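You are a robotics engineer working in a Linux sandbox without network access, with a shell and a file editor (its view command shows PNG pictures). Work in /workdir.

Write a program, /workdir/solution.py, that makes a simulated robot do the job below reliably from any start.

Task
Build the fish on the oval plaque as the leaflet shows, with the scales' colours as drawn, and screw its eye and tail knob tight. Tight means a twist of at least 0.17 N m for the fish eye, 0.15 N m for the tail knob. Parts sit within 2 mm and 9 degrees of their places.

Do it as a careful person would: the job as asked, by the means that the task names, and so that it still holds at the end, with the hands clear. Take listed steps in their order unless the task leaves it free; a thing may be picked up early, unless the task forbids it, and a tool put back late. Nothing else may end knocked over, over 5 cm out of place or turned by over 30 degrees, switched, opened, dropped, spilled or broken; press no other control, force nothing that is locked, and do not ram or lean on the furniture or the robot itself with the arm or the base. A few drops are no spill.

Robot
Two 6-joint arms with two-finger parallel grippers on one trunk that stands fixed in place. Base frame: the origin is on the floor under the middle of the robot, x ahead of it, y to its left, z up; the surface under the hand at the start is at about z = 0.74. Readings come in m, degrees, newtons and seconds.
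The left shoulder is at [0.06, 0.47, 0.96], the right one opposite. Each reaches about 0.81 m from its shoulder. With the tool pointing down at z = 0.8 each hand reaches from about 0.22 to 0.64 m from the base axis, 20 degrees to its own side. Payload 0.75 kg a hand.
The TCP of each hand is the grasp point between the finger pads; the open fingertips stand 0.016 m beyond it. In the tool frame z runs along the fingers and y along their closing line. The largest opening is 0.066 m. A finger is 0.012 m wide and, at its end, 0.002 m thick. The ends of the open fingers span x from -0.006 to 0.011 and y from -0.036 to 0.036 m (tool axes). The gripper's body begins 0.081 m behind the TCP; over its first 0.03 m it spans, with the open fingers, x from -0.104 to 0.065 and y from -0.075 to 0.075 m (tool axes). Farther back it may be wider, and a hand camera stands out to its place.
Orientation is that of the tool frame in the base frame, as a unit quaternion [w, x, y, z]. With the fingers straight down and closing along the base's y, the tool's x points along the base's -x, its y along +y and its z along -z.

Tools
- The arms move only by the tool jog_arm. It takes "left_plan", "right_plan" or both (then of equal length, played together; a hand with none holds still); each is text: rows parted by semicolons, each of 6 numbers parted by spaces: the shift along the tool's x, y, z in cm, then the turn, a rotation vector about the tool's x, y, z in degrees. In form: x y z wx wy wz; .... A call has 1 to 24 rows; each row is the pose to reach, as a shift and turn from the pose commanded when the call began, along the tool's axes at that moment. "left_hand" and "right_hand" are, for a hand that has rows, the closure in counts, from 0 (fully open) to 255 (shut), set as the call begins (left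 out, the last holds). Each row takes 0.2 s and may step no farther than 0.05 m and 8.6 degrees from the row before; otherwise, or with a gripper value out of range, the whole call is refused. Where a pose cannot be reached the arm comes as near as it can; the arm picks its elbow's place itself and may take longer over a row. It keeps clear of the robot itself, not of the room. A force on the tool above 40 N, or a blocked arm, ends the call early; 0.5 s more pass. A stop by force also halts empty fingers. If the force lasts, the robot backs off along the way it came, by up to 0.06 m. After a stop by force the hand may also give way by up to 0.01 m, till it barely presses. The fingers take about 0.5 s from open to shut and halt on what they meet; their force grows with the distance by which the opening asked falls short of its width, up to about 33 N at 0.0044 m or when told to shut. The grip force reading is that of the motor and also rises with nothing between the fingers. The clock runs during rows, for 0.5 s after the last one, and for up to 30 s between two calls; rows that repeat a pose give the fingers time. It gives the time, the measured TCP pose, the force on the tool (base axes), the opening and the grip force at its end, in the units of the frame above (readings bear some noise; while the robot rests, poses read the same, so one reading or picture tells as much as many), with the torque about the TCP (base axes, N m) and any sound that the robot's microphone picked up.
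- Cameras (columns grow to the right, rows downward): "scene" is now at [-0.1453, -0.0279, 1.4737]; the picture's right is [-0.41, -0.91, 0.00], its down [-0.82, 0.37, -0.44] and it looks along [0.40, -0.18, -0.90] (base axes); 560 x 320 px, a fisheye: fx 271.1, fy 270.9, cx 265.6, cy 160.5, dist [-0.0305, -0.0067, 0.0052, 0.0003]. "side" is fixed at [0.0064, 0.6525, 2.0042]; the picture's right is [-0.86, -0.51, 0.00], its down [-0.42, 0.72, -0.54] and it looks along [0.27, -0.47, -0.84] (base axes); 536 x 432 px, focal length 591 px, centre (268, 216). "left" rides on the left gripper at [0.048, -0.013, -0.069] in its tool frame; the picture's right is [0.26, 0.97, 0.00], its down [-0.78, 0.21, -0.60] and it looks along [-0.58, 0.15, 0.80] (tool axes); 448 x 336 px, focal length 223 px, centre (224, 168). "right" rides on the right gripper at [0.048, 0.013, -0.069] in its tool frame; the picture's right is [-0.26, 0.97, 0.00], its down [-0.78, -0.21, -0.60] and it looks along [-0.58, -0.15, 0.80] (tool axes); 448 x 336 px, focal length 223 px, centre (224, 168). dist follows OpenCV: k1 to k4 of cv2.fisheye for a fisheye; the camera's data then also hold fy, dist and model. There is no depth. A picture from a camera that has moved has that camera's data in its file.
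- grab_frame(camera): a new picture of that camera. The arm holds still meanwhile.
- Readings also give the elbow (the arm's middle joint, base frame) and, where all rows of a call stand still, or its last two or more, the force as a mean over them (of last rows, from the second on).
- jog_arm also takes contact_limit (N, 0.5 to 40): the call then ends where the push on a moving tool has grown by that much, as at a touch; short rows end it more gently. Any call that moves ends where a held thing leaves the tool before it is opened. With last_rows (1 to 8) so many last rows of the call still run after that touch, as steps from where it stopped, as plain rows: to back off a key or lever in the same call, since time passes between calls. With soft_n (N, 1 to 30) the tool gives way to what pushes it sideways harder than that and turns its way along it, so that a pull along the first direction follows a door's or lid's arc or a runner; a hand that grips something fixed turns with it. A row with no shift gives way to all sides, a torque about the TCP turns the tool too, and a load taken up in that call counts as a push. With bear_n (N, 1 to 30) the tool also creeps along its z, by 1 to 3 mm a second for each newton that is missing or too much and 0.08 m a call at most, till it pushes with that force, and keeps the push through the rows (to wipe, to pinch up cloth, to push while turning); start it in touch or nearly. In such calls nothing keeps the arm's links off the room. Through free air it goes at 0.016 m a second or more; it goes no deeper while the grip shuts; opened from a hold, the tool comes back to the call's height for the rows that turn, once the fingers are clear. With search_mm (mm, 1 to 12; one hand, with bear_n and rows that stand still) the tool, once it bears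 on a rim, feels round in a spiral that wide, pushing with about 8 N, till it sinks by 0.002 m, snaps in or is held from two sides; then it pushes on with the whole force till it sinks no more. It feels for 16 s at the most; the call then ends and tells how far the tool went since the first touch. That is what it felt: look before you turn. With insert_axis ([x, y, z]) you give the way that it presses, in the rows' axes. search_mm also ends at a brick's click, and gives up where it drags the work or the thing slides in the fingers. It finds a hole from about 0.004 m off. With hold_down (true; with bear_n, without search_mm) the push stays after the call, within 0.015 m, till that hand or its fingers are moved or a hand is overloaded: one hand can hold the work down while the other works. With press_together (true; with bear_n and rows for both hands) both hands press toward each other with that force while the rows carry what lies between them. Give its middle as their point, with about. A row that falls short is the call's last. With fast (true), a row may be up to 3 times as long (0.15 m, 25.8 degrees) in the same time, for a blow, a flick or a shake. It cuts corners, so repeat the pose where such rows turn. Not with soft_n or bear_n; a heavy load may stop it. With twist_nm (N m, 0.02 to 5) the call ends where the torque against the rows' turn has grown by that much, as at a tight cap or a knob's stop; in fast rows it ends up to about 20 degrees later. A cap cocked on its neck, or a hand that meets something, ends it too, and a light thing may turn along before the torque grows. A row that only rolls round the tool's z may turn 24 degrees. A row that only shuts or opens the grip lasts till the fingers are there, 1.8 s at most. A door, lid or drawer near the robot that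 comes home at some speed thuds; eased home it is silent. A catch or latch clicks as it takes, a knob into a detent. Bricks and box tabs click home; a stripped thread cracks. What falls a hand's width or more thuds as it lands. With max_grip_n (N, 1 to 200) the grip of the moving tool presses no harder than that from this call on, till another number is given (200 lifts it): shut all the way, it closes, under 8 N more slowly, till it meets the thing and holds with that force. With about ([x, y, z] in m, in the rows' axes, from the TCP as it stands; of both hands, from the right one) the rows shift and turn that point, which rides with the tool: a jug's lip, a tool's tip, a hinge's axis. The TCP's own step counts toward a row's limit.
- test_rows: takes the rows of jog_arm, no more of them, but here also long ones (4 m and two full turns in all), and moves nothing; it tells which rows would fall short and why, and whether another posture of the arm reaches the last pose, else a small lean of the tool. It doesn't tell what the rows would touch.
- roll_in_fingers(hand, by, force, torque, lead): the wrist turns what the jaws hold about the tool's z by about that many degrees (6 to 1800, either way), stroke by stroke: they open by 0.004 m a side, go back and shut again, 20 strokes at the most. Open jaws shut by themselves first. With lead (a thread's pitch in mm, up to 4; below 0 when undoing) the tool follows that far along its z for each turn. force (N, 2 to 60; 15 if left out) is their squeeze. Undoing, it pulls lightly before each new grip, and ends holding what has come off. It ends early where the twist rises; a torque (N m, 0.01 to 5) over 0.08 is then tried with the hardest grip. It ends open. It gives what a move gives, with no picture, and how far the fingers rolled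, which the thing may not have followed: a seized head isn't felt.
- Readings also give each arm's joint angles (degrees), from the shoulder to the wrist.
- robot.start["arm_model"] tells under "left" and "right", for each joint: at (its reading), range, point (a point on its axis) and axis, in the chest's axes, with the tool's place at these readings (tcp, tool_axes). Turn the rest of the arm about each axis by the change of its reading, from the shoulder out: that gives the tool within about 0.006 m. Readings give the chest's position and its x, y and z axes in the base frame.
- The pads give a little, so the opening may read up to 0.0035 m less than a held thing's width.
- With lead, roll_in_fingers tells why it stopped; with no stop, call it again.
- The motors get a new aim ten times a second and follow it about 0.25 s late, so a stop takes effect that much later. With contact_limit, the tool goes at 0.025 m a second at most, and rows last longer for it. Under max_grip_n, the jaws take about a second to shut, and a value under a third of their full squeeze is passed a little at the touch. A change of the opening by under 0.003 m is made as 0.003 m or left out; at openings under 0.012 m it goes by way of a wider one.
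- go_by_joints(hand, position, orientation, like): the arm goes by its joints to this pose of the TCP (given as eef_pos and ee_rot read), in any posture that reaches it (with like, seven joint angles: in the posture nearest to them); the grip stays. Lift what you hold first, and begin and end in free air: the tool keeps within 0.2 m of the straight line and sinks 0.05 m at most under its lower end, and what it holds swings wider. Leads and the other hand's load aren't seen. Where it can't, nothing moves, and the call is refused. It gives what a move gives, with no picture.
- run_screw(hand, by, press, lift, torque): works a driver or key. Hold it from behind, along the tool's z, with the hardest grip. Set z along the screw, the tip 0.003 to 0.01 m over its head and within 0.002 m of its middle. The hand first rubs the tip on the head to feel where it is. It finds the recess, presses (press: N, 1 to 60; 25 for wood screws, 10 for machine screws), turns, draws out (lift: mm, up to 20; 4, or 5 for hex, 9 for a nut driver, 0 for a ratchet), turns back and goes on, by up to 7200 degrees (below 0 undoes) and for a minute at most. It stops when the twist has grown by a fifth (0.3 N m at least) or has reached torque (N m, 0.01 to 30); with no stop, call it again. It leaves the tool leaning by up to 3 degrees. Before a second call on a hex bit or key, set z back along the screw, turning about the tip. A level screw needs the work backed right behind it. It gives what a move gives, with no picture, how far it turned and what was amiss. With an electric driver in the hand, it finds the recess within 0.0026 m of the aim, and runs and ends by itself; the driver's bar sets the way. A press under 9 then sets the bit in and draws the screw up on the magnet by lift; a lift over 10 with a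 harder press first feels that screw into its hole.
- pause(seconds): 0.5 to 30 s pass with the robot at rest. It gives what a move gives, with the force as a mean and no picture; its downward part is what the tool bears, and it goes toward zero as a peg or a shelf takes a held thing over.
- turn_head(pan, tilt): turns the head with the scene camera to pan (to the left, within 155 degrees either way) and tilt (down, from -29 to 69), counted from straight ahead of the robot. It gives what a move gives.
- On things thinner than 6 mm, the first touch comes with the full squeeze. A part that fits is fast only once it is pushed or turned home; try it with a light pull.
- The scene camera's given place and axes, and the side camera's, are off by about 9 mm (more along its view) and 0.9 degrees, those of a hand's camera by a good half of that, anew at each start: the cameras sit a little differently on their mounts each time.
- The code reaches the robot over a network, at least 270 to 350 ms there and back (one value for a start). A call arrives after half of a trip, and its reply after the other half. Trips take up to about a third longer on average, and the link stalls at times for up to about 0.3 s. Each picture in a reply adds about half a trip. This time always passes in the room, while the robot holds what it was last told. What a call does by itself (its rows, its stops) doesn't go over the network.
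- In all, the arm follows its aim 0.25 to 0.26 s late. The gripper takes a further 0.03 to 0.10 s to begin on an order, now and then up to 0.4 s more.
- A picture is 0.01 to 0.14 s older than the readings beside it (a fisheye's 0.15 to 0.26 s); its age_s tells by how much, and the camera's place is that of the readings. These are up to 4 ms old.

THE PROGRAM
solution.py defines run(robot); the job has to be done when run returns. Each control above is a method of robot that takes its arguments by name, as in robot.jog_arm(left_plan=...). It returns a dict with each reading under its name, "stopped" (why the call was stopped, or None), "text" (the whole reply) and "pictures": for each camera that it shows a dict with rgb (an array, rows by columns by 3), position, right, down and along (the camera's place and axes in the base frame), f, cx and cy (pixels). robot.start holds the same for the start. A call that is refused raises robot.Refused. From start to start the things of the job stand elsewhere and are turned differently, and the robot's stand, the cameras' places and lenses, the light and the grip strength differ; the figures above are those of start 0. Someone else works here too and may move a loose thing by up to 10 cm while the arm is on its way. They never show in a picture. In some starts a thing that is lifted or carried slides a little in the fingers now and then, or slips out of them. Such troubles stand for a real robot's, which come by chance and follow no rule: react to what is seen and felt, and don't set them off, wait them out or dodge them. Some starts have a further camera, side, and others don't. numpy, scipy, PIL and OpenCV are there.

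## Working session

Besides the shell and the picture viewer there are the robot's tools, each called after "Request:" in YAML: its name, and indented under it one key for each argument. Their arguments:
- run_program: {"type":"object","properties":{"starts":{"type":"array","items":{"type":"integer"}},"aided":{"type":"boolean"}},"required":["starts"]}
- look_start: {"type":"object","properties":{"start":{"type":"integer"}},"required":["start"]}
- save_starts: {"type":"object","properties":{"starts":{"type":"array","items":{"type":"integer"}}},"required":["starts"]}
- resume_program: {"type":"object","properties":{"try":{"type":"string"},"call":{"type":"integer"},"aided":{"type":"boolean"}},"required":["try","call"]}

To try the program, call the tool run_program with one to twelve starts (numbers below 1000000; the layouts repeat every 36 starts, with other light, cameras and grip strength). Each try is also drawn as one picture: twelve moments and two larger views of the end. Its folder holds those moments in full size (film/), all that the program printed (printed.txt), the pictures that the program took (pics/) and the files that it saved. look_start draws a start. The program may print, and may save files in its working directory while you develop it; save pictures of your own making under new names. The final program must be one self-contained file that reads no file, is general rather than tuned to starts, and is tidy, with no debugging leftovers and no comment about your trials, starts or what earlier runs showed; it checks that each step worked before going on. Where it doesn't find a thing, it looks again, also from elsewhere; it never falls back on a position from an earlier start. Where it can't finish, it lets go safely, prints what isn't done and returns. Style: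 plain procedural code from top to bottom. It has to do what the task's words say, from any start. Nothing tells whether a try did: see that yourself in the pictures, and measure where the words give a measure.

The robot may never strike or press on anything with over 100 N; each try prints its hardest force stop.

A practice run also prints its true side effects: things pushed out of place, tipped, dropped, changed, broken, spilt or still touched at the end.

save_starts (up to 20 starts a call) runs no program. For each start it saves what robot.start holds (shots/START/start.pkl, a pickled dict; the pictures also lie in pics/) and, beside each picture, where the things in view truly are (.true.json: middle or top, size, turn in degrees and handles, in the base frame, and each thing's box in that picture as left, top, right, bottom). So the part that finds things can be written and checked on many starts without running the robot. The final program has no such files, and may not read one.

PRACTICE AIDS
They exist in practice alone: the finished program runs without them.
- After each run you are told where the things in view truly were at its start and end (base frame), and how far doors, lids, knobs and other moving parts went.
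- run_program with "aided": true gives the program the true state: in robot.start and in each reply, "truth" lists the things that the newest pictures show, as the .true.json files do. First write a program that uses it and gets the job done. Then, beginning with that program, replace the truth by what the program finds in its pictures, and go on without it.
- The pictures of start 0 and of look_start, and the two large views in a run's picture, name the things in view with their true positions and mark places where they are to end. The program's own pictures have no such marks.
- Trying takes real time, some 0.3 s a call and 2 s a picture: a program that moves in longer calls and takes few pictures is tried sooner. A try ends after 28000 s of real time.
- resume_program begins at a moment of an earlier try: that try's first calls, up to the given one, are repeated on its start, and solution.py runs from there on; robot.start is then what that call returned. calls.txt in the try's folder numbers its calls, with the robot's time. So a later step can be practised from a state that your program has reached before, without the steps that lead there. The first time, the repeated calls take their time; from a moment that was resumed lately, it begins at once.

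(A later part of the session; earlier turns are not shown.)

```bash
cd /workdir && cat src/55_survey.py src/60_plan.py src/65_search.py
```

```text
# ---------------------------------------------------------------- keeping track of things

LOOSE_KINDS = [SCALE, FIN, TAIL, HEAD, KNOB, EYE]
CAMERA_PLACES = {"left": (0.0478, -0.0127, -0.0694), "right": (0.0478, 0.0127, -0.0694)}
STATIONS = {"right": [(0.35, -0.12), (0.36, -0.42), (0.35, -0.72)], "left": [(0.35, 0.06), (0.36, 0.28)]}


def new_job(robot):
    """parts are the loose parts that are known; fitted are those on the plaque, in their order."""
    job = Record(robot=robot, reading=robot.start, known=new_filter(), arms={}, plaque=None, parts=[], fitted=[],
                 table=np.zeros(GRID.shape[:2], bool), paper=np.zeros(GRID.shape[:2], bool),
                 leaflet=np.full(len(GRID_Y), np.inf))
    for hand in HANDS:
        q, camera = read_joints(robot.start, hand), stated_camera(robot.start["pictures"][hand])
        tool = forward(hand, q)
        mount = pose((inv(tool) @ camera)[:3, :3], CAMERA_PLACES[hand])
        job.arms[hand] = Record(hand=hand, q=q, command=tool, stated_mount=mount, stated_bias=camera @ inv(tool @ mount),
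                                mount=mount, wood=None, load=None, gripped=None, held=None)
    return job


def new_thing(job, kind, colour, T):
    thing = Record(kind=kind, colour=colour, T=flat(T), slots=None, sightings=0, tilt_doubt=0.3)
    loosen(job.known, thing, 0.03, 15)
    return thing


def flat(T):
    return pose(rot_z(yaw_of(T)), [T[0, 3], T[1, 3], TABLE_Z])


def name_of(thing):
    return f"{thing.colour} scale" if thing.kind is SCALE else thing.kind.name


def alike(a, b):
    return a.kind is b.kind and a.colour == b.colour


def without(things, thing):
    return [other for other in things if other is not thing]


def silhouettes(job, view):
    """The pixels of each fitted part, and those that neither the fingers nor the hand's load hide."""
    plaque, arm = inv(camera_pose(job.known, view)) @ job.plaque.T, job.arms[view.hand]
    free = view.free
    if arm.load is not None:
        free = free & ~grow(paint(view, arm.load.kind.shape, inv(arm.mount) @ arm.held), 6)
    return [paint(view, part.kind.shape, plaque @ part.seat) > 0 for part in job.fitted], free


def union(masks, like):
    return np.any([np.zeros_like(like)] + masks, axis=0)


def track_plaque(job, view, start=None):
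    """Refines the plaque's pose, and with it the arm's; False if the view doesn't confirm it."""
    expected = expect(job.known, view, job.plaque)
    masks, free = silhouettes(job, view)
    fit = fit_shape(view, PLAQUE.shape, expected.T, expected.spread, [(4, 1.2), (2, 1.2), (1, 1)], start,
                    free & ~grow(union(masks, free), 5))
    if not fit or fit.score < 0.4 or fit.strain > 40:
        return False
    absorb(job.known, [job.plaque] + job.parts, expected, fit)
    return True


def track_work(job, view):
    """Refines the plaque's pose by its own marks and by the fitted parts that show best."""
    confirmed = track_plaque(job, view)
    masks, free = silhouettes(job, view)
    shown = [free & ~grow(union(masks[i + 1:], free), 4) & (grow(mask, 3) | ~union(masks[:i], free))
             for i, mask in enumerate(masks)]
    merits = [(mask & clear).sum() ** 0.5 * (mask & clear).sum() / (mask.sum() + 1) for mask, clear in zip(masks, shown)]
    for i in np.argsort(merits)[::-1][:2]:
        part = job.fitted[i]
        expected = expect(job.known, view, job.plaque, part.seat, variances(0.5 * MM, 2, 0.8 * MM, 1))
        fit = merits[i] > 15 and fit_shape(view, part.kind.shape, expected.T, expected.spread,
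                                           levels_for(view, part.kind, expected.T), free=shown[i])
        if fit and fit.score > 0.55 and fit.strain < 20:
            absorb(job.known, [job.plaque] + job.parts, expected, fit)
            confirmed = True
    return confirmed


def track_part(job, view, part, start=None, least=0.4):
    """Refines a loose part's pose; False if the view doesn't confirm it."""
    expected = expect(job.known, view, part)
    fit = fit_shape(view, part.kind.shape, expected.T, expected.spread,
                    levels_for(view, part.kind, expected.T, start is None), start)
    if not fit or fit.score < least or fit.strain > 30:
        return False
    fit.information /= 4
    absorb(job.known, [job.plaque] + job.parts, expected, fit)
    return True


def same_part(job, view, part, fit):
    if not alike(part, fit):
        return False
    expected = expect(job.known, view, part)
    return norm(gap(expected.T, fit.T)[:2]) < min(0.045, 0.018 + 3 * np.sqrt(expected.spread[:2, :2].trace()))


def lies_within(part, other):
    spot = apply(inv(other.T), part.T[:3, 3])[:2]
    return other.kind.area > part.kind.area and cv2.pointPolygonTest(other.kind.outline.astype(np.float32), spot, False) > 0


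def take_stock(job, view, kinds=LOOSE_KINDS):
    """Enters the loose parts that a view shows, but none that is only a piece of a larger one."""
    camera, wood = camera_pose(job.known, view), job.arms[view.hand].wood
    cells = sort_cells(view, camera, wood)
    for fit in sorted(find_parts(view, camera, cells, wood, kinds, footprint_map([job.plaque])), key=lambda f: -f.score):
        part = next((part for part in job.parts if same_part(job, view, part, fit)), None)
        if part is None:
            part = new_thing(job, fit.kind, fit.colour, camera_pose(job.known, view) @ fit.T)
            job.parts.append(part)
        part.sightings += track_part(job, view, part, fit.T)
    job.parts = [part for part in job.parts if part.sightings and not any(lies_within(part, p) for p in job.parts)]


# ---------------------------------------------------------------- surveying the table

def sweep(job, arm, aside=0.0, heading=0):
    """Pictures of this arm's side of the table."""
    views = []
    for i, (x, y) in enumerate(STATIONS[arm.hand]):
        for ahead, pitch in ((-0.05, -22), (0.03, -6), (0.1, 10))[::-1 if i % 2 else 1]:
            if swing(job, arm, pose(tool_axes(heading, pitch), [x + ahead, y + aside, 1.02])):
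                views.append(look(job, arm))
    swing(job, arm, PARKS[arm.hand])
    return views


def chart(job, views):
    """Marks where these views show bare table and where paper."""
    for view in views:
        cells = sort_cells(view, camera_pose(job.known, view), job.arms[view.hand].wood)
        job.table |= opened(closed(cells.table, 2), 4)
        job.paper |= cells.paper & ~grow(footprint_map([job.plaque] + job.parts), 8)


def locate_plaque(job, views):
    """Finds the plaque in one of the views and measures it, and the right arm, from all round."""
    arm = job.arms["right"]
    for view in views:
        camera = camera_pose(job.known, view)
        fit = find_plaque(view, camera, sort_cells(view, camera, arm.wood))
        if fit:
            break
    else:
        return False
    job.plaque = job.plaque or new_thing(job, PLAQUE, "brown", camera @ fit.T)
    job.plaque.T = flat(camera @ fit.T)
    loosen(job.known, job.plaque, 0.03, 10, tilt=0.1)
    enter_view(job.known, view)
    track_plaque(job, view, fit.T)
    middle, heading = apply(job.plaque.T, [0, 0, 0.02]), yaw_of(job.plaque.T) + 180
    for turn, pitch, distance in ((-130, 0, 0.22), (-70, -10, 0.25), (60, 0, 0.22), (0, -15, 0.24), (0, 0, 0.19)):
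        if swing(job, arm, reading_for(job.known, "right", aimed_at(arm, middle, tool_axes(heading + turn, pitch), distance))):
            job.known.P[ARM_SLOTS["right"][:6], ARM_SLOTS["right"][:6]] += 0.1 ** 2
            track_plaque(job, look(job, arm))
    return True


def survey(job):
    """Measures both cameras' mounts and finds plaque, leaflet and parts; False without the plaque."""
    for hand in sorted(HANDS, key=lambda h: -abs(job.arms[h].command[1, 3])):
        swing(job, job.arms[hand], at_height(PARKS[hand], 1.0))
    views = {}
    for hand, arm in job.arms.items():
        if opening(job, arm) < OPEN - 2 * MM:
            set_fingers(job, arm, OPEN)
        views[hand] = sweep(job, arm)
        arm.mount = fit_mount(views[hand], arm.stated_mount)
        for view in views[hand]:
            view.mount, view.free = arm.mount, ~finger_mask(view, arm.mount)
        arm.wood = table_hue([from_above(view, camera_pose(job.known, view)) for view in views[hand]])
    if not (locate_plaque(job, views["right"]) or locate_plaque(job, sweep(job, job.arms["right"], 0.12, 20))):
        return False
    for view in views["right"] + views["left"]:
        enter_view(job.known, view)
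        take_stock(job, view)
    chart(job, views["right"] + views["left"])
    job.leaflet = leaflet_front(job)
    job.table = closed(job.table | grow(footprint_map([job.plaque] + job.parts), 6), 6)
    job.spot_efforts = spot_efforts(job)
    return True


# ---------------------------------------------------------------- choosing hand, grasp and relay spot

HEADINGS = np.arange(0, 360, 15)
PITCHES = np.array([-24, -12, 0, 8, 16, 24, 32, 40, 48])
GRASP_AXES = np.array([[tool_axes(heading, pitch) for pitch in PITCHES] for heading in HEADINGS])
PAD_X, TIP_Z = 3.4 * MM, 16.1 * MM
SPOTS = GRID[25:-60:10, 50:-50:10].reshape(-1, 3).astype(float) * [1, 1, 0] + [0, 0, TABLE_Z]
CAMERA_POINTS = np.array([[x, y, z] for x, z in ((75, -60), (65, -81)) for y in (-35, 0, 35)]) * MM
RELAY_COST = 4


def leaflet_front(job):
    """For each column of the table's grid, the x at which the leaflet's foot stands."""
    front = np.full(len(GRID_Y), 9.0)
    for blob in blobs(closed(job.paper & (GRID[..., 0] > 0.5) & ~opened(job.table, 6), 3), 0.004, 1):
        np.minimum.at(front, blob[:, 1], GRID_X[blob[:, 0]])
    return minimum_filter1d(median_filter(front, 21), 15)


def grasp_poses(kind):
    """The tool's pose in a part's frame for each heading and pitch."""
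    pad = [0 if kind in NUTS else PAD_X, 0, TIP_Z]
    grasps = np.tile(np.eye(4), GRASP_AXES.shape[:2] + (1, 1))
    grasps[..., :3, :3] = GRASP_AXES
    grasps[..., :3, 3] = -GRASP_AXES @ pad
    grasps[..., 2, 3] += kind.tip_height + 4 * MM * np.abs(np.sin(PITCHES * DEG))
    return grasps


def effort(job, hand, tools):
    """How awkward each tool pose is for an arm; infinite where it can't or mustn't go."""
    q = inverse(hand, tools)
    room = clearance(job, np.swapaxes(tools[..., :3, :3] @ HAND_POINTS.T + tools[..., :3, 3:], -1, -2)).min(-1)
    margins = [(q[..., 2] - 33) / 25, (172 - q[..., 2]) / 8, (120 - np.abs(q[..., 3])) / 70, (q[..., 4] - 12) / 15,
               (118 - q[..., 4]) / 10, (163 - np.abs(q[..., 5])) / 20, (room - 0.006) / 0.025]
    cost = sum(np.where(m < 0, np.inf, 3 * np.clip(1 - m, 0, 1) ** 2) for m in margins)
    return cost + np.arccos(np.clip(-tools[..., 2, 2], -1, 1)) / (25 * DEG)


def spot_efforts(job):
    """For each hand, the effort of each grasp at each spot of the table."""
    tools = np.tile(grasp_poses(SCALE), (len(SPOTS), 1, 1, 1, 1))
    tools[..., :3, 3] += SPOTS[:, None, None]
    return {hand: np.array([effort(job, hand, part) for part in tools], np.float32) for hand in HANDS}


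def room_at_spots(job, part):
    """How much bare table there would be round the part at each spot."""
    bare = job.table & ~footprint_map([job.plaque] + without(job.parts, part))
    column, row = cells_of(SPOTS).T
    return cv2.distanceTransform(np.pad(bare, 1).astype(np.uint8), cv2.DIST_L2, 5)[row + 1, column + 1] * CELL \
        - max(part.kind.shape.radius, 0.025)


def fitting_efforts(job, part, seat):
    """The effort of setting the part on its seat with each grasp."""
    cost = effort(job, "right", job.plaque.T @ seat @ grasp_poses(part.kind))
    cost += np.where(PITCHES > 30, np.inf, np.abs(PITCHES) / 12)
    if part.kind in NUTS:
        return np.where(PITCHES == 0, cost.min(0, keepdims=True), np.inf) + 0 * HEADINGS[:, None]
    trailing = {"scale": 180, "fin": 0, "tail": 180, "head": 0}[part.kind.name]
    return cost + 1.5 * (1 - np.cos((HEADINGS - trailing) * DEG))[:, None]


def crowding(job, part, points):
    """Infinite for each set of the hand's points that would touch the plaque or another part."""
    heights = np.maximum(0.028 * grow(footprint_map(without(job.parts, part)), 10),
                         0.05 * grow(footprint_map([job.plaque]), 2))
    column, row = np.moveaxis(np.clip(cells_of(points), 0, np.array(heights.shape[::-1]) - 1), -1, 0)
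    return np.where((points[..., 2] < TABLE_Z + heights[row, column]).any(-1), np.inf, 0)


def resting_spot(job, arm):
    """Where on the table the held part is best set down."""
    room = room_at_spots(job, arm.load)
    usable = np.flatnonzero(room >= min(0.015, room.max()))[::3]
    spots = np.array([pose(rot_z(turn), spot) for spot in SPOTS[usable] for turn in HEADINGS[::3]])
    way = norm(spots[:, :3, 3] - tool_pose(job, arm)[:3, 3])
    return spots[(np.minimum(effort(job, arm.hand, spots @ inv(arm.held)), 100) + 5 * way).argmin()]


def plan_move(job, part, seat, failures):
    """The next move of a part toward its seat: hand, grasp and, if it has to be set down on the way, where.

    After each failure another side of the part is preferred.
    """
    grasps = grasp_poses(part.kind)
    body = np.swapaxes(grasps[..., :3, :3] @ CAMERA_POINTS.T + grasps[..., :3, 3:], -1, -2)
    room = room_at_spots(job, part)
    usable = np.flatnonzero(room > 0.008)
    goal = (job.plaque.T @ seat)[:3, 3]
    detour = norm(SPOTS[usable] - part.T[:3, 3]) + norm(SPOTS[usable] - goal)
    stop = RELAY_COST + 2 * detour + 2 * np.clip(1 - room[usable] / 0.03, 0, 1)
    onward = {"left": np.full(GRASP_AXES.shape[:2], np.inf), "right": fitting_efforts(job, part, seat)}
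    relays = {hand: np.full(GRASP_AXES.shape[:2] + (2,), -1) for hand in HANDS}
    crowded = crowding(job, part, SPOTS[usable, None, None, None] + body)
    efforts = {hand: job.spot_efforts[hand][usable] + crowded for hand in HANDS}
    for _ in range(3 if len(usable) else 0):
        for turn in range(len(HEADINGS)):
            there = {hand: np.roll(efforts[hand], -turn, 1) for hand in HANDS}
            rest = stop + np.min([(there[hand] + onward[hand]).min((1, 2)) for hand in HANDS], 0)
            for hand in HANDS:
                total = there[hand] + rest[:, None, None]
                better = total.min(0) < onward[hand]
                onward[hand] = np.minimum(onward[hand], total.min(0))
                relays[hand][better] = np.c_[usable[total.argmin(0)[better]], np.full(better.sum(), turn)]
    plans, dislike = [], min(failures, 3) * np.cos((HEADINGS[:, None] + 137 * failures) * DEG) * 0.7
    for hand in HANDS:
        total = effort(job, hand, part.T @ grasps) + crowding(job, part, apply(part.T, body)) + dislike + onward[hand]
        best = np.unravel_index(total.argmin(), total.shape)
        spot, turn = relays[hand][best]
        plans.append(Record(cost=total[best], part=part, arm=job.arms[hand], grasp=grasps[best],
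                            relay=pose(rot_z(HEADINGS[turn]), SPOTS[spot]) if spot >= 0 else None))
    return min(plans, key=lambda plan: plan.cost)


# ---------------------------------------------------------------- looking for what is lost

def viewpoint(job, arm, point, distance, turn=0):
    """An easy tool pose from which a point shows, with the camera about that far round from the shoulder's side."""
    tools = np.array([[aimed_at(arm, point, axes, distance) for axes in row] for row in GRASP_AXES])
    outward = np.arctan2(*(point - SHOULDER[arm.hand])[1::-1]) / DEG
    cost = np.minimum(effort(job, arm.hand, tools), 1000) + np.abs(wrap(HEADINGS - outward - turn))[:, None] / 20
    return tools[np.unravel_index(cost.argmin(), cost.shape)] if cost.min() < 1000 else PARKS[arm.hand]


def regain_plaque(job):
    """Looks at the plaque from above, and finds it anew if it has been moved; False if it doesn't show."""
    arm, last = job.arms["right"], job.plaque.T
    for turn in (0, 70, -70):
        travel(job, arm, viewpoint(job, arm, last[:3, 3], 0.3, turn))
        view = look(job, arm)
        camera = camera_pose(job.known, view)
        for T in [last] + [camera @ T for T in find_board(view, camera, sort_cells(view, camera, arm.wood))]:
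            job.plaque.T = at_height(flat(T), last[2, 3])
            loosen(job.known, job.plaque, 0.006, 3, tilt=0.1)
            if abs(yaw_of(inv(last) @ T)) < 90 and track_work(job, view):
                return True
    job.plaque.T = last
    return False


def look_round(job, arm, part):
    """Looks for a part near where it was last."""
    count = sum(alike(other, part) for other in job.parts)
    for distance, turn in ((0.2, 0), (0.27, 90), (0.27, -90)):
        travel(job, arm, viewpoint(job, arm, flat(part.T)[:3, 3], distance, turn), OPEN)
        take_stock(job, look(job, arm), [part.kind])
        if sum(alike(other, part) for other in job.parts) > count:
            dbg('FOUND AGAIN', job.parts[-1].T[:3, 3])
            return
    dbg('LOST')


def search_table(job, step, failures):
    """Sweeps the table for a missing part, from other places after each failure."""
    aside, heading = ((0.1, 25), (-0.1, -25), (0, 100), (0, -100))[failures % 4]
    for arm in job.arms.values():
        park(job, arm)
    for hand in HANDS[::1 if step.kind is SCALE else -1]:
        for view in sweep(job, job.arms[hand], aside, heading):
            enter_view(job.known, view)
            take_stock(job, view, [step.kind])
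        if any(alike(part, step) for part in job.parts):
            return
```

```bash
cd /workdir && cat src/70_handle.py src/80_task.py; cat dev/wrap.py dev/rs.py
```

```text
# ---------------------------------------------------------------- picking a part up and setting it down

FIRM_GRIP = np.array([1 * MM, 0.4 * MM, 1 * MM, 1 * DEG, 1.2 * DEG, 3 * DEG])
SLID_GRIP = np.array([4 * MM, 0.6 * MM, 4 * MM, 1.5 * DEG, 10 * DEG, 10 * DEG])


def sight(job, arm, part, doubt):
    """Measures a loose part from close by, or one like it if it has been moved; False if none shows."""
    view = look(job, arm)
    loosen(job.known, part, doubt, 8, 2 * MM, part.tilt_doubt)
    if track_part(job, view, part, least=0.4 if doubt > 0.005 else 0.3):
        return True
    camera = camera_pose(job.known, view)
    skip = footprint_map([job.plaque] + without(job.parts, part))
    fits = find_parts(view, camera, sort_cells(view, camera, arm.wood), arm.wood, [part.kind], skip)
    fits = [fit for fit in fits if alike(fit, part)]
    if not fits:
        return False
    fit = min(fits, key=lambda fit: norm((camera @ fit.T - part.T)[:3, 3]))
    part.T = flat(camera @ fit.T)
    loosen(job.known, part, 0.01, 8, 2 * MM)
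    return track_part(job, view, part, fit.T)


def holds(job, arm):
    return arm.load is not None and abs(opening(job, arm) - arm.load.kind.grip_width) < 3.5 * MM


def measure_load(job, arm, view):
    """Finds how the part sits in the fingers, as far as the picture tells."""
    kind = arm.load.kind
    carry = carried_to(inv(shift(*apply(arm.gripped, [0, 0, kind.tip_height + 4 * MM]))) @ arm.gripped)
    firm, slid = [fit_shape(view, kind.shape, inv(arm.mount) @ arm.gripped, carry * sigmas ** 2 @ carry.T, levels)
                  for sigmas, levels in ((FIRM_GRIP, [(2, 1.2), (1, 1)]), (SLID_GRIP, [(4, 1.2), (2, 1.2), (1, 1)]))]
    if firm and slid and slid.score > max(firm.score + 0.08, 0.4):
        arm.gripped, firm = arm.mount @ slid.T, slid
        dbg('SLID', slid.x * U)
    if firm and firm.score > 0.25:
        arm.held = arm.mount @ firm.T


def close_in(job, plan):
    """Brings the open fingers round a part's knob or boss; False if the part isn't where the plan has it."""
    arm, part, planned = plan.arm, plan.part, plan.part.T
    if not travel(job, arm, raised(part.T @ plan.grasp, 0.04), OPEN):
        return False
    for doubt, height in [(0.008, 0.016), (0.003, 0)] + [(0.002, 0)] * 5:
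        if not sight(job, arm, part, doubt):
            dbg('NOT SEEN')
            job.parts = without(job.parts, part)
            return False
        if part.kind in NUTS:
            part.T = part.T @ pose(rot_z(yaw_of(inv(part.T) @ planned)))
        moved, off = gap(planned, part.T), gap(part.T @ plan.grasp, tool_pose(job, arm))
        dbg('sighted', moved * U, 'tool off', off * U)
        if abs(off[0]) < 1.6 * MM and abs(off[1]) < 2.5 * MM and abs(off[2]) < 1.2 * MM:
            return True
        if norm(moved[:3]) > 0.02 or norm(moved[3:]) > 15 * DEG:
            dbg('MOVED')
            return False
        steer(job, arm, raised(part.T @ plan.grasp, height), part.kind.grip_width + 0.024)
    return False


def pick(job, plan):
    """Grips and lifts a part; False if that fails."""
    arm, part = plan.arm, plan.part
    if not close_in(job, plan):
        return False
    held = inv(tool_pose(job, arm)) @ part.T
    arm.load = part
    arm.gripped = arm.held = shift(0, -apply(held, [0, 0, part.kind.tip_height + 4 * MM])[1], 0) @ held
    set_fingers(job, arm, 0)
    dbg('grip', opening(job, arm))
    if not holds(job, arm):
        dbg('BAD GRIP')
        arm.load = None
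        set_fingers(job, arm, max(opening(job, arm), part.kind.grip_width) + 0.02)
    return rise(job, arm) and holds(job, arm)


def release(job, arm):
    """Opens the fingers a little and draws them off the part."""
    part, arm.load = arm.load, None
    part.T = tool_pose(job, arm) @ arm.held
    set_fingers(job, arm, part.kind.grip_width + 0.012)
    T = tool_pose(job, arm)
    follow(job, arm, [raised(T, height) for height in (0.004, 0.012, 0.024)])
    follow(job, arm, [raised(T, 0.04)] * 2, OPEN)


def set_down(job, arm, spot):
    """Sets the part that is held on a spot of the table; False if it doesn't get there."""
    part = arm.load
    if not (travel(job, arm, raised(spot, 0.025) @ inv(arm.held)) and holds(job, arm)):
        return False
    measure_load(job, arm, look(job, arm))
    steer(job, arm, raised(spot, -1.5 * MM) @ inv(arm.held), stride=0.004)
    dbg('set down', gap(spot, tool_pose(job, arm) @ arm.held) * U, job.reading[arm.hand + '_wrist_force'])
    release(job, arm)
    part.T, part.tilt_doubt = flat(part.T), 0.3
    if not sight(job, arm, part, 0.006):
        dbg('NOT SEEN')
        job.parts = without(job.parts, part)
        return False
    return True


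# ---------------------------------------------------------------- fitting a part to the plaque

GUESSES = np.mgrid[-16:17, -16:17].T * 0.25 * MM
PEG_HEIGHT = (PEG_TOP - PLAQUE_TOP) * MM


def offset(job, arm, step):
    """How far the held part is from its seat, in the seat's axes."""
    return gap(job.plaque.T @ step.seat, tool_pose(job, arm) @ arm.held)


def over_seat(job, arm, step, height, aside=(0, 0), turn=0):
    return job.plaque.T @ step.seat @ pose(rot_z(turn), [*aside, height]) @ inv(arm.held)


def take_aim(job, arm):
    """Measures the load and the plaque; False if the load is gone or the plaque isn't where it was."""
    if not holds(job, arm):
        return False
    view = look(job, arm)
    measure_load(job, arm, view)
    jostle(job.known, job.plaque, 0.4 * MM, 0.15)
    return track_work(job, view)


def line_up(job, arm, step):
    """Brings the held part just over its peg or stud; False if that fails."""
    for _ in range(3):
        if travel(job, arm, over_seat(job, arm, step, step.entry + 0.025)) and take_aim(job, arm):
            for height in (0.013, 0.004):
                steer(job, arm, over_seat(job, arm, step, step.entry + height), stride=0.004)
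                take_aim(job, arm)
                dbg('aim', offset(job, arm, step) * U, 'held', arm.held[:3, 3] * 1e3)
            return holds(job, arm)
        dbg('LINE UP FAILED')
        if not (holds(job, arm) and regain_plaque(job)):
            break
    return False


def dab(job, arm, step, top, depth, aside=(0, 0), turn=0):
    """Lowers the held part from over the height top to depth under it; tells how far under top it got."""
    heights = [] if offset(job, arm, step)[2] > top + 0.002 else [top + 0.004, top + 0.008, top + 0.005]
    heights += [top + 0.003, *np.linspace(top + 0.001, top - depth, 4)]
    follow(job, arm, [over_seat(job, arm, step, height, aside, turn) for height in heights])
    dbg('dab', np.array(aside) * 1e3, turn, offset(job, arm, step) * U, job.reading['right_wrist_force'])
    return top - offset(job, arm, step)[2]


def find_peg(job, arm, step):
    """Dabs the part where its hole most likely is over the peg or stud, till it sinks on."""
    chances = (1 + (norm(GUESSES) / (1.5 * MM)) ** 2) ** -3
    for _ in range(14):
        aside = GUESSES.reshape(-1, 2)[blur(chances, 3).argmax()]
        sunk = dab(job, arm, step, step.entry, 0.005, aside)
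        if not holds(job, arm):
            break
        if (sunk > 0.001 and catch_thread(job, arm, step)) if step.kind in NUTS else sunk > 0.003:
            return True
        take_aim(job, arm)
        dbg('stuck at', offset(job, arm, step) * U)
        chances *= 1 - 0.8 * np.exp(-(norm(GUESSES - offset(job, arm, step)[:2]) / (1.1 * MM)) ** 3)
    return False


def push_home(job, arm, step):
    """Lowers a part that has found its peg or stud, turning it a little if it doesn't go all the way."""
    top = PEG_HEIGHT if step.entry > PEG_HEIGHT + MM else 0
    steer(job, arm, over_seat(job, arm, step, top + 0.004 if top else -0.001), stride=0.004)
    for turn in (0, 0, 2.5, -2.5, 5, -5, None):
        take_aim(job, arm)
        dbg('ON', name_of(step), offset(job, arm, step) * U, job.reading['right_wrist_force'])
        if offset(job, arm, step)[2] < 0.0022 or turn is None or not holds(job, arm):
            return holds(job, arm) and offset(job, arm, step)[2] < 0.0035
        if top:
            dab(job, arm, step, top, top + 0.0005, turn=turn)
        else:
            steer(job, arm, over_seat(job, arm, step, -0.0015, turn=turn))


def pose_on_seat(job, arm, kind, seat, play):
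    """Looks at a part that should be on a seat: its pose in the seat's frame, or None if it doesn't show."""
    view = look(job, arm)
    around = Record(**vars(view))
    around.free = view.free & ~grow(paint(view, kind.shape, expect(job.known, view, job.plaque, seat).T), 8)
    jostle(job.known, job.plaque, 1 * MM, 0.4)
    track_work(job, around)
    expected = expect(job.known, view, job.plaque, seat, play)
    fit = fit_shape(view, kind.shape, expected.T, expected.spread, levels_for(view, kind, expected.T))
    return nudge(fit.x) if fit and fit.score > (0.3 if kind in NUTS else 0.45) else None


def is_seated(job, arm, step):
    """Checks a part that has been let go, from other sides too if the first picture leaves doubt."""
    for turn in (None, 70, -70):
        if turn and not travel(job, arm, viewpoint(job, arm, apply(job.plaque.T @ step.seat, [0, 0, 0.015]), 0.15, turn)):
            continue
        T = pose_on_seat(job, arm, step.kind, step.seat, variances(2 * MM, 5, 2.5 * MM, 3))
        if T is not None:
            top = apply(T, [0, 0, step.kind.height]) - [0, 0, step.kind.height]
            dbg('RESULT', name_of(step), top * 1e3, 'tilt %.1f yaw %.1f' % (tilt_of(T), yaw_of(T)), truth_of(job, step, job.plaque.T @ step.seat))
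            if norm(top[:2]) < 3 * MM and top[2] < 2.8 * MM and tilt_of(T) < 7 and abs(yaw_of(T)) < 8:
                step.seat = step.seat @ pose(rot_z(yaw_of(T)))
                return True
    dbg('NOT SEATED')
    return False


# ---------------------------------------------------------------- screwing the tail knob and the eye on

STROKE = 140
TIGHT, WRIST_FRICTION = 0.17, 0.08


def roll(job, arm, angle, per_row=23, **options):
    """Turns the last joint to this angle; False if the robot stopped."""
    turn = angle - inverse(arm.hand, arm.command)[5]
    count = min(int(abs(turn) / per_row) + 1, 24)
    return play(job, arm, np.outer(np.arange(1, count + 1) / count, [0, 0, 0, 0, 0, turn * DEG]), **options)


def face_stud(job, arm, step):
    """Turns a nut's seat so that the wrist arrives there at the beginning of a stroke."""
    angle = inverse(arm.hand, reading_for(job.known, arm.hand, over_seat(job, arm, step, 0)))[5]
    step.seat = step.seat @ pose(rot_z(angle + STROKE))


def catch_thread(job, arm, step):
    """Gives a nut that bears on its stud one stroke; turns it back if it hasn't gone down the stud."""
    if offset(job, arm, step)[2] < step.entry - 0.0038:
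        steer(job, arm, over_seat(job, arm, step, step.entry - 0.0085))
    roll(job, arm, STROKE, 12, twist_nm=TIGHT)
    take_aim(job, arm)
    dbg('CATCH', offset(job, arm, step) * U, job.reading['right_wrist_force'])
    if holds(job, arm) and offset(job, arm, step)[2] < step.entry - 0.003 and norm(offset(job, arm, step)[:2]) < 0.003:
        return True
    roll(job, arm, -STROKE)
    return False


def grip_anew(job, arm, step):
    """Lets go of the nut, turns the wrist back and grips again; tells the nut's height, or None if it is gone."""
    nut, arm.load = arm.load, None
    set_fingers(job, arm, nut.kind.grip_width + 0.016)
    roll(job, arm, -STROKE)
    T = pose_on_seat(job, arm, nut.kind, step.seat @ shift(0, 0, 0.002), variances(0.4 * MM, 1, 3 * MM, 1))
    arm.load, arm.held = nut, inv(raised(grasp_poses(nut.kind)[0, PITCHES == 0][0], 0.8 * MM))
    face_stud(job, arm, step)
    height = offset(job, arm, step)[2] if T is None else T[2, 3] + 0.002
    aim = np.clip(height - 0.4 * MM, 0, 0.006)
    for _ in range(4):
        off = offset(job, arm, step)
        if norm(off[:2]) < 1.3 * MM and abs(off[2] - aim) < 1 * MM and norm(off[3:5]) < 1.5 * DEG:
            break
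        steer(job, arm, over_seat(job, arm, step, aim))
    set_fingers(job, arm, 0)
    dbg('HEIGHT %.1f' % (height * 1e3), T is not None, offset(job, arm, step) * U, opening(job, arm))
    return height if holds(job, arm) else None


def tighten(job, arm):
    """Turns on in small steps; tells the greatest twist that the nut has taken."""
    twists = []
    while len(twists) < 12 and max(twists, default=0) < 1.4 * TIGHT:
        roll(job, arm, inverse(arm.hand, arm.command)[5] + 1.6, 1)
        twists.append(job.reading[arm.hand + "_ft_torque"][2] - WRIST_FRICTION)
    dbg('TWISTS', np.array(twists))
    return max(twists)


def screw(job, arm, step):
    """Runs a nut whose thread has caught down its stud, stroke by stroke; True once it is down and tight."""
    free = True
    for _ in range(18):
        height = grip_anew(job, arm, step)
        if height is None:
            return False
        if not free and height < 0.0025 and tighten(job, arm) > TIGHT + 0.02:
            return True
        free = roll(job, arm, STROKE, 12, twist_nm=TIGHT + 0.04)
    return False


# ---------------------------------------------------------------- the job

def leaflet_steps():
    """Each part's seat on the plaque, and how far above it the part meets its peg or stud."""
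    rows = [(FIN, "brass", x, y, PLAQUE_TOP, turn, PEG_TOP) for x, y, turn in FIN_PEGS]
    rows += [(TAIL, "brass", *TAIL_STUD[:2], PLAQUE_TOP, 0, TAIL_STUD[2])]
    rows += [(SCALE, colour, x - SOCKET_X, y, PLAQUE_TOP, 0, PEG_TOP) for x, y, colour in SCALE_PEGS]
    rows += [(HEAD, "brass", *HEAD_STUD[:2], PLAQUE_TOP, 0, HEAD_STUD[2]),
             (KNOB, "red", *TAIL_STUD[:2], PLAQUE_TOP + TAIL.height / MM, 0, TAIL_STUD[2]),
             (EYE, "white", *HEAD_STUD[:2], PLAQUE_TOP + HEAD.height / MM, 0, HEAD_STUD[2])]
    return [Record(kind=kind, colour=colour, seat=pose(rot_z(turn), np.array([x, y, z]) * MM), entry=(top - z) * MM)
            for kind, colour, x, y, z, turn, top in rows]


def fit_part(job, arm, step):
    """Fits the held part; False if it isn't seated afterwards."""
    part = arm.load
    if step.kind in NUTS:
        face_stud(job, arm, step)
    if not (line_up(job, arm, step) and find_peg(job, arm, step)):
        return False
    if step.kind in NUTS:
        done = screw(job, arm, step)
        release(job, arm)
    elif push_home(job, arm, step):
        release(job, arm)
        done = is_seated(job, arm, step)
    else:
        return False
    job.parts = without(job.parts, part)
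    return done


def recover(job, plan):
    """After a failed move: frees the hand, and looks for the part if it is lost."""
    arm, part = plan.arm, plan.part
    for _ in range(2):
        if holds(job, arm):
            spot = resting_spot(job, arm)
            make_room(job, arm, spot)
            set_down(job, arm, spot)
    if holds(job, arm):
        release(job, arm)
    if arm.load is not None:
        dbg('DROPPED', name_of(part))
        part.T, arm.load = tool_pose(job, arm) @ arm.held, None
        job.parts = without(job.parts, part)
        set_fingers(job, arm, max(opening(job, arm), part.kind.grip_width) + 0.012)
    if not any(other is part for other in job.parts):
        look_round(job, arm, part)


def do_step(job, step):
    """Brings a part to its seat, by way of the table where one grasp can't do it."""
    failures = 0
    for _ in range(16):
        snapshot(job, 'job_%d.pkl' % _N[0])
        plans = [plan_move(job, part, step.seat, failures) for part in job.parts if alike(part, step)]
        plan = min(plans, key=lambda plan: plan.cost, default=None)
        if plan is None or np.isinf(plan.cost):
            dbg('SEARCH', name_of(step))
            search_table(job, step, failures)
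        else:
            part = plan.part
            dbg('=====', name_of(part), part.T[:2, 3], plan.arm.hand, '%.1f' % plan.cost, 'pitch %.0f' % (180 - tilt_of(plan.grasp)), plan.relay is not None and plan.relay[:2, 3], 't', job.reading['time'])
            make_room(job, plan.arm, plan.part.T, job.plaque.T @ step.seat if plan.relay is None else plan.relay)
            if pick(job, plan):
                if plan.relay is None and fit_part(job, plan.arm, step):
                    job.fitted.append(step)
                    return True
                if plan.relay is not None and set_down(job, plan.arm, plan.relay):
                    continue
            recover(job, plan)
        failures += 1
        if failures == 8:
            break
    return False


def run(robot):
    job, steps = new_job(robot), leaflet_steps()
    if survey(job):
        dbg('FOUND', len(job.parts), [name_of(s) for s in steps if sum(alike(p, s) for p in job.parts) != sum(alike(p, s) for p in steps)])
        while steps and do_step(job, steps[0]):
            steps.pop(0)
    for arm in job.arms.values():
        park(job, arm)
    if steps:
        print("Not done:", ", ".join(name_of(step) for step in steps))

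# ---- development logging
import pickle as _pk, time as _tm, traceback as _tb, copy as _cp
np.set_printoptions(suppress=True, linewidth=200, precision=2)
U = np.array([1e3, 1e3, 1e3, 1 / DEG, 1 / DEG, 1 / DEG])
_F = open('log.bin', 'wb'); _N = [0]; _TR = [None]; _D = open('dbg.txt', 'w')
def dbg(*a): print(_N[0], *a, file=_D, flush=True)
def rec(**k): _pk.dump(dict(k, n=_N[0]), _F); _F.flush()
_ask = ask
def ask(job, control, **arguments):
    _N[0] += 1
    try: r = _ask(job, control, **arguments)
    except job.robot.Refused as e:
        dbg('REFUSED', control, e, arguments); raise
    if r.get('truth'): _TR[0] = r['truth']
    if r['stopped']: dbg('STOPPED', control, r['stopped'])
    rec(what='call', name=control, k=arguments, r={k: v for k, v in r.items() if k != 'pictures'}, before={h: a.command for h, a in job.arms.items()})
    return r
_look = look
def look(job, arm):
    v = _look(job, arm); v.n = _N[0]
    rec(what='view', view=dict(vars(v), rgb=v.rgb.astype('u1'), free=None), C=camera_pose(job.known, v))
    return v
_fit = fit_shape
def fit_shape(view, shape, T0, spread, levels, start=None, free=None):
    f = _fit(view, shape, T0, spread, levels, start, free)
    who = _tb.extract_stack(limit=2)[0].name
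    if who not in ('find_parts', 'find_plaque'):
        name = [k.name for k in LOOSE_KINDS + [PLAQUE] if k.shape is shape]
        rec(what='fit', who=who, view=view.n, kind=name and name[0], T0=T0, spread=spread, fit=f and dict(vars(f)))
        dbg('  fit', who, view.n, name and name[0], f and '%.2f strain %.1f x %s' % (f.score, f.strain, f.x * U))
    return f
def snapshot(job, name):
    _pk.dump(dict(known=job.known, arms=job.arms, table=job.table, paper=job.paper, leaflet=job.leaflet, plaque=job.plaque, parts=job.parts, fitted=job.fitted, n=_N[0]), open(name, 'wb'))
def truth_of(job, part, T=None):
    if not _TR[0]: return None
    T = part.T if T is None else T
    off = {'scale': -5.3, 'fin': -13.7, 'tail': 25, 'plaque': 12}.get(part.kind.name, 0)
    c = [t for t in _TR[0] if part.kind.name in t['name'] and (part.kind is not SCALE or part.colour in t['name'])]
    t = min(c, key=lambda t: norm(np.array(t['centre'][:2]) - T[:2, 3]), default=None)
    if t is None or norm(np.array(t['centre'][:2]) - T[:2, 3]) > .04: return None
    return (pose(rot_z(t['yaw']), t['centre'][:2] + [t['foot_top_z'][0]]) @ shift(off * MM, 0, 0))[:3, 3] * 1e3, t['yaw'], t['tilt'], t['foot_top_z']
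_run = run
def run(robot):
    t = _tm.time()
    try: _run(robot)
    finally: print('real %.0f s, cpu %.0f s' % (_tm.time() - t, _tm.process_time()))
def restore(robot, path):
    import pickle
    S = pickle.load(open('/workdir/runs/' + path, 'rb')); _N[0] = S.pop('n')
    job = Record(robot=robot, reading=robot.start, **S)
    K = {k.name: k for k in LOOSE_KINDS + [PLAQUE]}
    for t in job.parts + job.fitted + [job.plaque]: t.kind = K[t.kind.name]
    job.spot_efforts = spot_efforts(job)
    if 'time' not in job.reading: ask(job, 'pause', seconds=0.5)
    return job
def this_start(): return int(os.getcwd().split('start')[1].split('_')[0])
def tell(job, arm, step, tag):
    r = job.reading
    dbg(tag, offset(job, arm, step) * U, 'F', r['right_wrist_force'], 'Tz', r['right_ft_torque'][2], 'w', r['right_width'], 'q6 %.1f lag %.1f' % (arm.q[5], inverse('right', arm.command)[5] - arm.q[5]), 'yaw %.1f' % yaw_of(job.plaque.T), r['time'])
```

```bash
cd /workdir && ls; ls runs | tail -30; ls dev; ls shots | head -50; cat dev/sum.py dev/lib.py dev/ed.py dev/d.sh dev/v2.py dev/v3.py dev/dr.py; df -h . | tail -1
```

```text
__pycache__
dev
mk.sh
mont.py
pics
runs
shots
solution.py
src
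start0
stats.py
v
009_start9
010_start1
010_start13
011_start1
012_start1
012_start13
012_start5
012_start9
013_start11
013_start21
013_start5
013_start9
014_start11
014_start13
014_start2
014_start5
015_start11
015_start13
015_start2
015_start5
016_start11
017_start5
018_start11
019_start5
020_start14
020_start2
020_start20
020_start27
020_start3
020_start9
b1.py
ba.py
ba0.pkl
c1.py
d.sh
d1.py
dr.py
e1.py
e2.py
e3.py
e4.py
e5.py
ed.py
g.pkl
g1.py
g2.pkl
g2.py
g3.py
j1.py
j2.py
j3.py
j4.py
j5.py
j6.py
k.pkl
k1.py
lib.py
names.py
pobs.pkl
rs.py
s1.py
s2.py
s3.py
s4.py
s5.py
s6.py
s7.py
s8.py
sh2.py
shapes.py
sum.py
t1.py
t2.py
t3.py
t4.py
t5.py
t6.py
t7.py
t8.py
tr.py
v1.py
v2.py
v3.py
v4.py
v5.py
wrap.py
x1.py
x2.py
x3.py
x4.py
x5.py
x6.py
x7.py
x8.py
xlib.py
z1.py
0
1
10
11
12
13
14
15
16
17
18
19
2
20
21
22
23
24
25
26
27
28
29
3
30
31
32
33
34
35
4
5
6
7
8
9
import sys,re,glob
from collections import Counter
for run in sorted(sum([glob.glob('/workdir/runs/%s*'%a if '_' not in a else '/workdir/runs/'+a) for a in sys.argv[1:]],[])):
    D=open(run+'/dbg.txt').read().split('\n'); ev=[]
    for l in D:
        m=re.match(r'(\d+) (NOT SEEN|MOVED|BAD GRIP|DROPPED \w+ ?\w*|LOST|FOUND AGAIN|SEARCH|NOT SEATED|LINE UP FAILED|REFUSED|SLID|FOUND \d+ .*|TWISTS.*|[A-Z]{4,}!.*)',l)
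        if m: ev.append(m.group(1)+' '+re.sub(' +',' ',m.group(2)))
        m=re.match(r'(\d+) STOPPED (.*)',l)
        if m and 'torque grew' not in l: ev.append(m.group(1)+' STOP:'+m.group(2).split('): ')[-1][:28])
    n=lambda k:sum(bool(re.match(r'\d+ '+k,l)) for l in D)
    print(run.split('/')[-1],'moves',n('====='),'dabs',n('dab '),'stuck',n('stuck'),'|','; '.join(ev))
import sys,os,glob,pickle,time,json; sys.path.insert(0,'/workdir')
os.environ['OMP_NUM_THREADS']='1'; os.environ['OPENBLAS_NUM_THREADS']='1'
for f in sorted(glob.glob('/workdir/src/*.py')): exec(compile(open(f).read(),f,'exec'))
from mont import mont
np.set_printoptions(suppress=True,linewidth=200,precision=2)
U=np.array([1e3,1e3,1e3,1/DEG,1/DEG,1/DEG])
def mkview(p): return Record(rgb=p['rgb'].astype('f4'),f=p['f'],centre=np.array([p['cx'],p['cy']])-.5,softness=.6,C=from_axes([p['right'],p['down'],p['along']],p['position']))
def show(view,shape,T,size=200):
    u=project(view,apply(T,shape.points)); c=(u.min(0)+u.max(0))/2; r=max((u.max(0)-u.min(0)).max()/2+8,10); r=min(r,260); z=size/(2*r); corner=c-r
    im=cv2.warpAffine(view.rgb,np.array([[z,0,(.5-corner[0])*z-.5],[0,z,(.5-corner[1])*z-.5]]),(size,size),flags=cv2.INTER_CUBIC).clip(0,255).astype('u1')[...,::-1].copy()
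    l=paint(view,shape,T,corner,(size,size),z); e=(l!=np.roll(l,1,0))|(l!=np.roll(l,1,1)); o=im.copy(); o[e]=o[e]*.4+np.array([255,0,255])*.6
    return np.vstack([im,o])
def load(run):
    L=pickle.load(open('/workdir/runs/'+run+'/log.pkl','rb')); out=[]
    for h in HANDS:
        p=L[0]['r']['pictures'][h]; X=inv(forward(h,read_joints(L[0]['r'],h)))@mkview(p).C; vs=[]
        for i,e in enumerate(L):
            if h in e['r'].get('pictures',{}):
                v=mkview(e['r']['pictures'][h]); v.width=e['last'][h+'_width']; v.tag=e['tag']; v.i=i; v.hand=h; v.q=inverse(h,v.C@inv(X)); v.truth=e['r'].get('truth'); v.run=run
                if e['last'][h+'_joint angles'][5]>0: vs.append(v)
        M=fit_mount([v for v in vs if v.width>.065],X)
        for v in vs: v.mount=M; v.free=~finger_mask(v,M); v.C=forward(h,v.q)@M
        out+=vs
    return out
KINDS={k.name:k for k in LOOSE_KINDS+[PLAQUE]}
def stream(run):
    f=open(glob.glob('/workdir/runs/'+run+'/log.bin')[0],'rb'); L=[]
    while 1:
        try: L.append(pickle.load(f))
        except (EOFError,pickle.UnpicklingError): break
    V={}
    for e in L:
        if e['what']=='view':
            v=Record(**e['view']); v.rgb=v.rgb.astype('f4'); v.C=e['C']; v.free=~finger_mask(v,v.mount); V[v.n]=v
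    return L,V
def bgr(v): return v.rgb.clip(0,255).astype('u1')[...,::-1].copy()
def overlay(v,shape,T,im=None,col=(255,0,255)):
    im=bgr(v) if im is None else im; l=paint(v,shape,T); e=(l!=np.roll(l,1,0))|(l!=np.roll(l,1,1)); im[e]=im[e]*.4+np.array(col)*.6; return im
def sub(f,a,b,n=1):
    f='/workdir/'+f; s=open(f).read(); assert a in s,(f,a); assert n==0 or s.count(a)==1,('many',f,a); open(f,'w').write(s.replace(a,b))
def subdef(f,name,new):
    import re
    f='/workdir/'+f; s=open(f).read(); m=re.search(r'^def %s\(.*?(?=^\S|\Z)'%name,s[:],re.S|re.M)
    i=s.index('def %s('%name); m=re.search(r'\n\n\n(?=\S|\Z)|\Z',s[i:]); j=i+m.end()
    open(f,'w').write(s[:i]+(new.strip('\n')+'\n\n\n' if new.strip() else '')+s[j:])
#!/bin/bash
# d.sh run from to [pattern to drop]
awk -v a=$2 -v b=$3 '($1+0>=a && $1+0<=b)' /workdir/runs/$1/dbg.txt | grep -Ev "${4:-XXXX}" | sed -E 's/ +/ /g; s/\[ /[/g; s/ \]/]/g; s/array//g' | cut -c1-${W:-190}
# usage: v2.py out cols run:n,n,n ...   full views with fits overlaid (o suffix)
exec(open('/workdir/dev/lib.py').read())
ims=[];lab=[]
for a in sys.argv[3:]:
    run,ns=a.split(':'); L,V=stream(run)
    for n in ns.split(','):
        k=min(V,key=lambda i:abs(i-int(n.rstrip('o'))-.1)); v=V[k]; im=bgr(v)
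        if n[-1]=='o':
            for e in L:
                if e['what']=='fit' and e['view']==k and e['fit'] and e['kind']: overlay(v,KINDS[e['kind']].shape,e['fit']['T'],im)
        ims.append(im); lab.append(run[4:]+' '+str(k))
mont(ims,int(sys.argv[2]),'/workdir/v/'+sys.argv[1]+'.png',1,lab)
# usage: v3.py out cols size run:n,n ...   zoomed part fits
exec(open('/workdir/dev/lib.py').read())
ims=[];lab=[]
for a in sys.argv[4:]:
    run,ns=a.split(':'); L,V=stream(run)
    for n in ns.split(','):
        for e in L:
            if e['what']=='fit' and e['view']==int(n) and e['fit'] and e['kind'] and e['kind']!='plaque':
                ims.append(show(V[int(n)],KINDS[e['kind']].shape,e['fit']['T'],int(sys.argv[3]))); lab.append('%s %.2f'%(n,e['fit']['score']))
mont(ims,int(sys.argv[2]),'/workdir/v/'+sys.argv[1]+'.png',1,lab)
exec(open('/workdir/dev/lib.py').read())
for a in sys.argv[1:]:
    run,n=a.split(':'); n=int(n); L,V=stream(run); C=[e for e in L if e['what']=='call' and n-6<=e['n']<=n+8]
    print(a)
    for e in C:
        r=e['r']; h='left' if 'left_plan' in e['k'] or e['k'].get('hand')=='left' else 'right'
        t=[(t['name'][:9],t['centre'],t['tilt'],t['foot_top_z']) for t in r.get('truth') or [] if t['tilt']>3]
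        if 'time' in r and e['n']<=n+1: print(' ',e['n'],e['name'],len(e['k'].get(h+'_plan','').split(';')),r['time'],r[h+'_eef_pos'],r[h+'_width'],(r['stopped'] or '')[:20],r.get('heard'),t)
    print(t)
/dev/vda        252G  4.3G   77G   6% /
```

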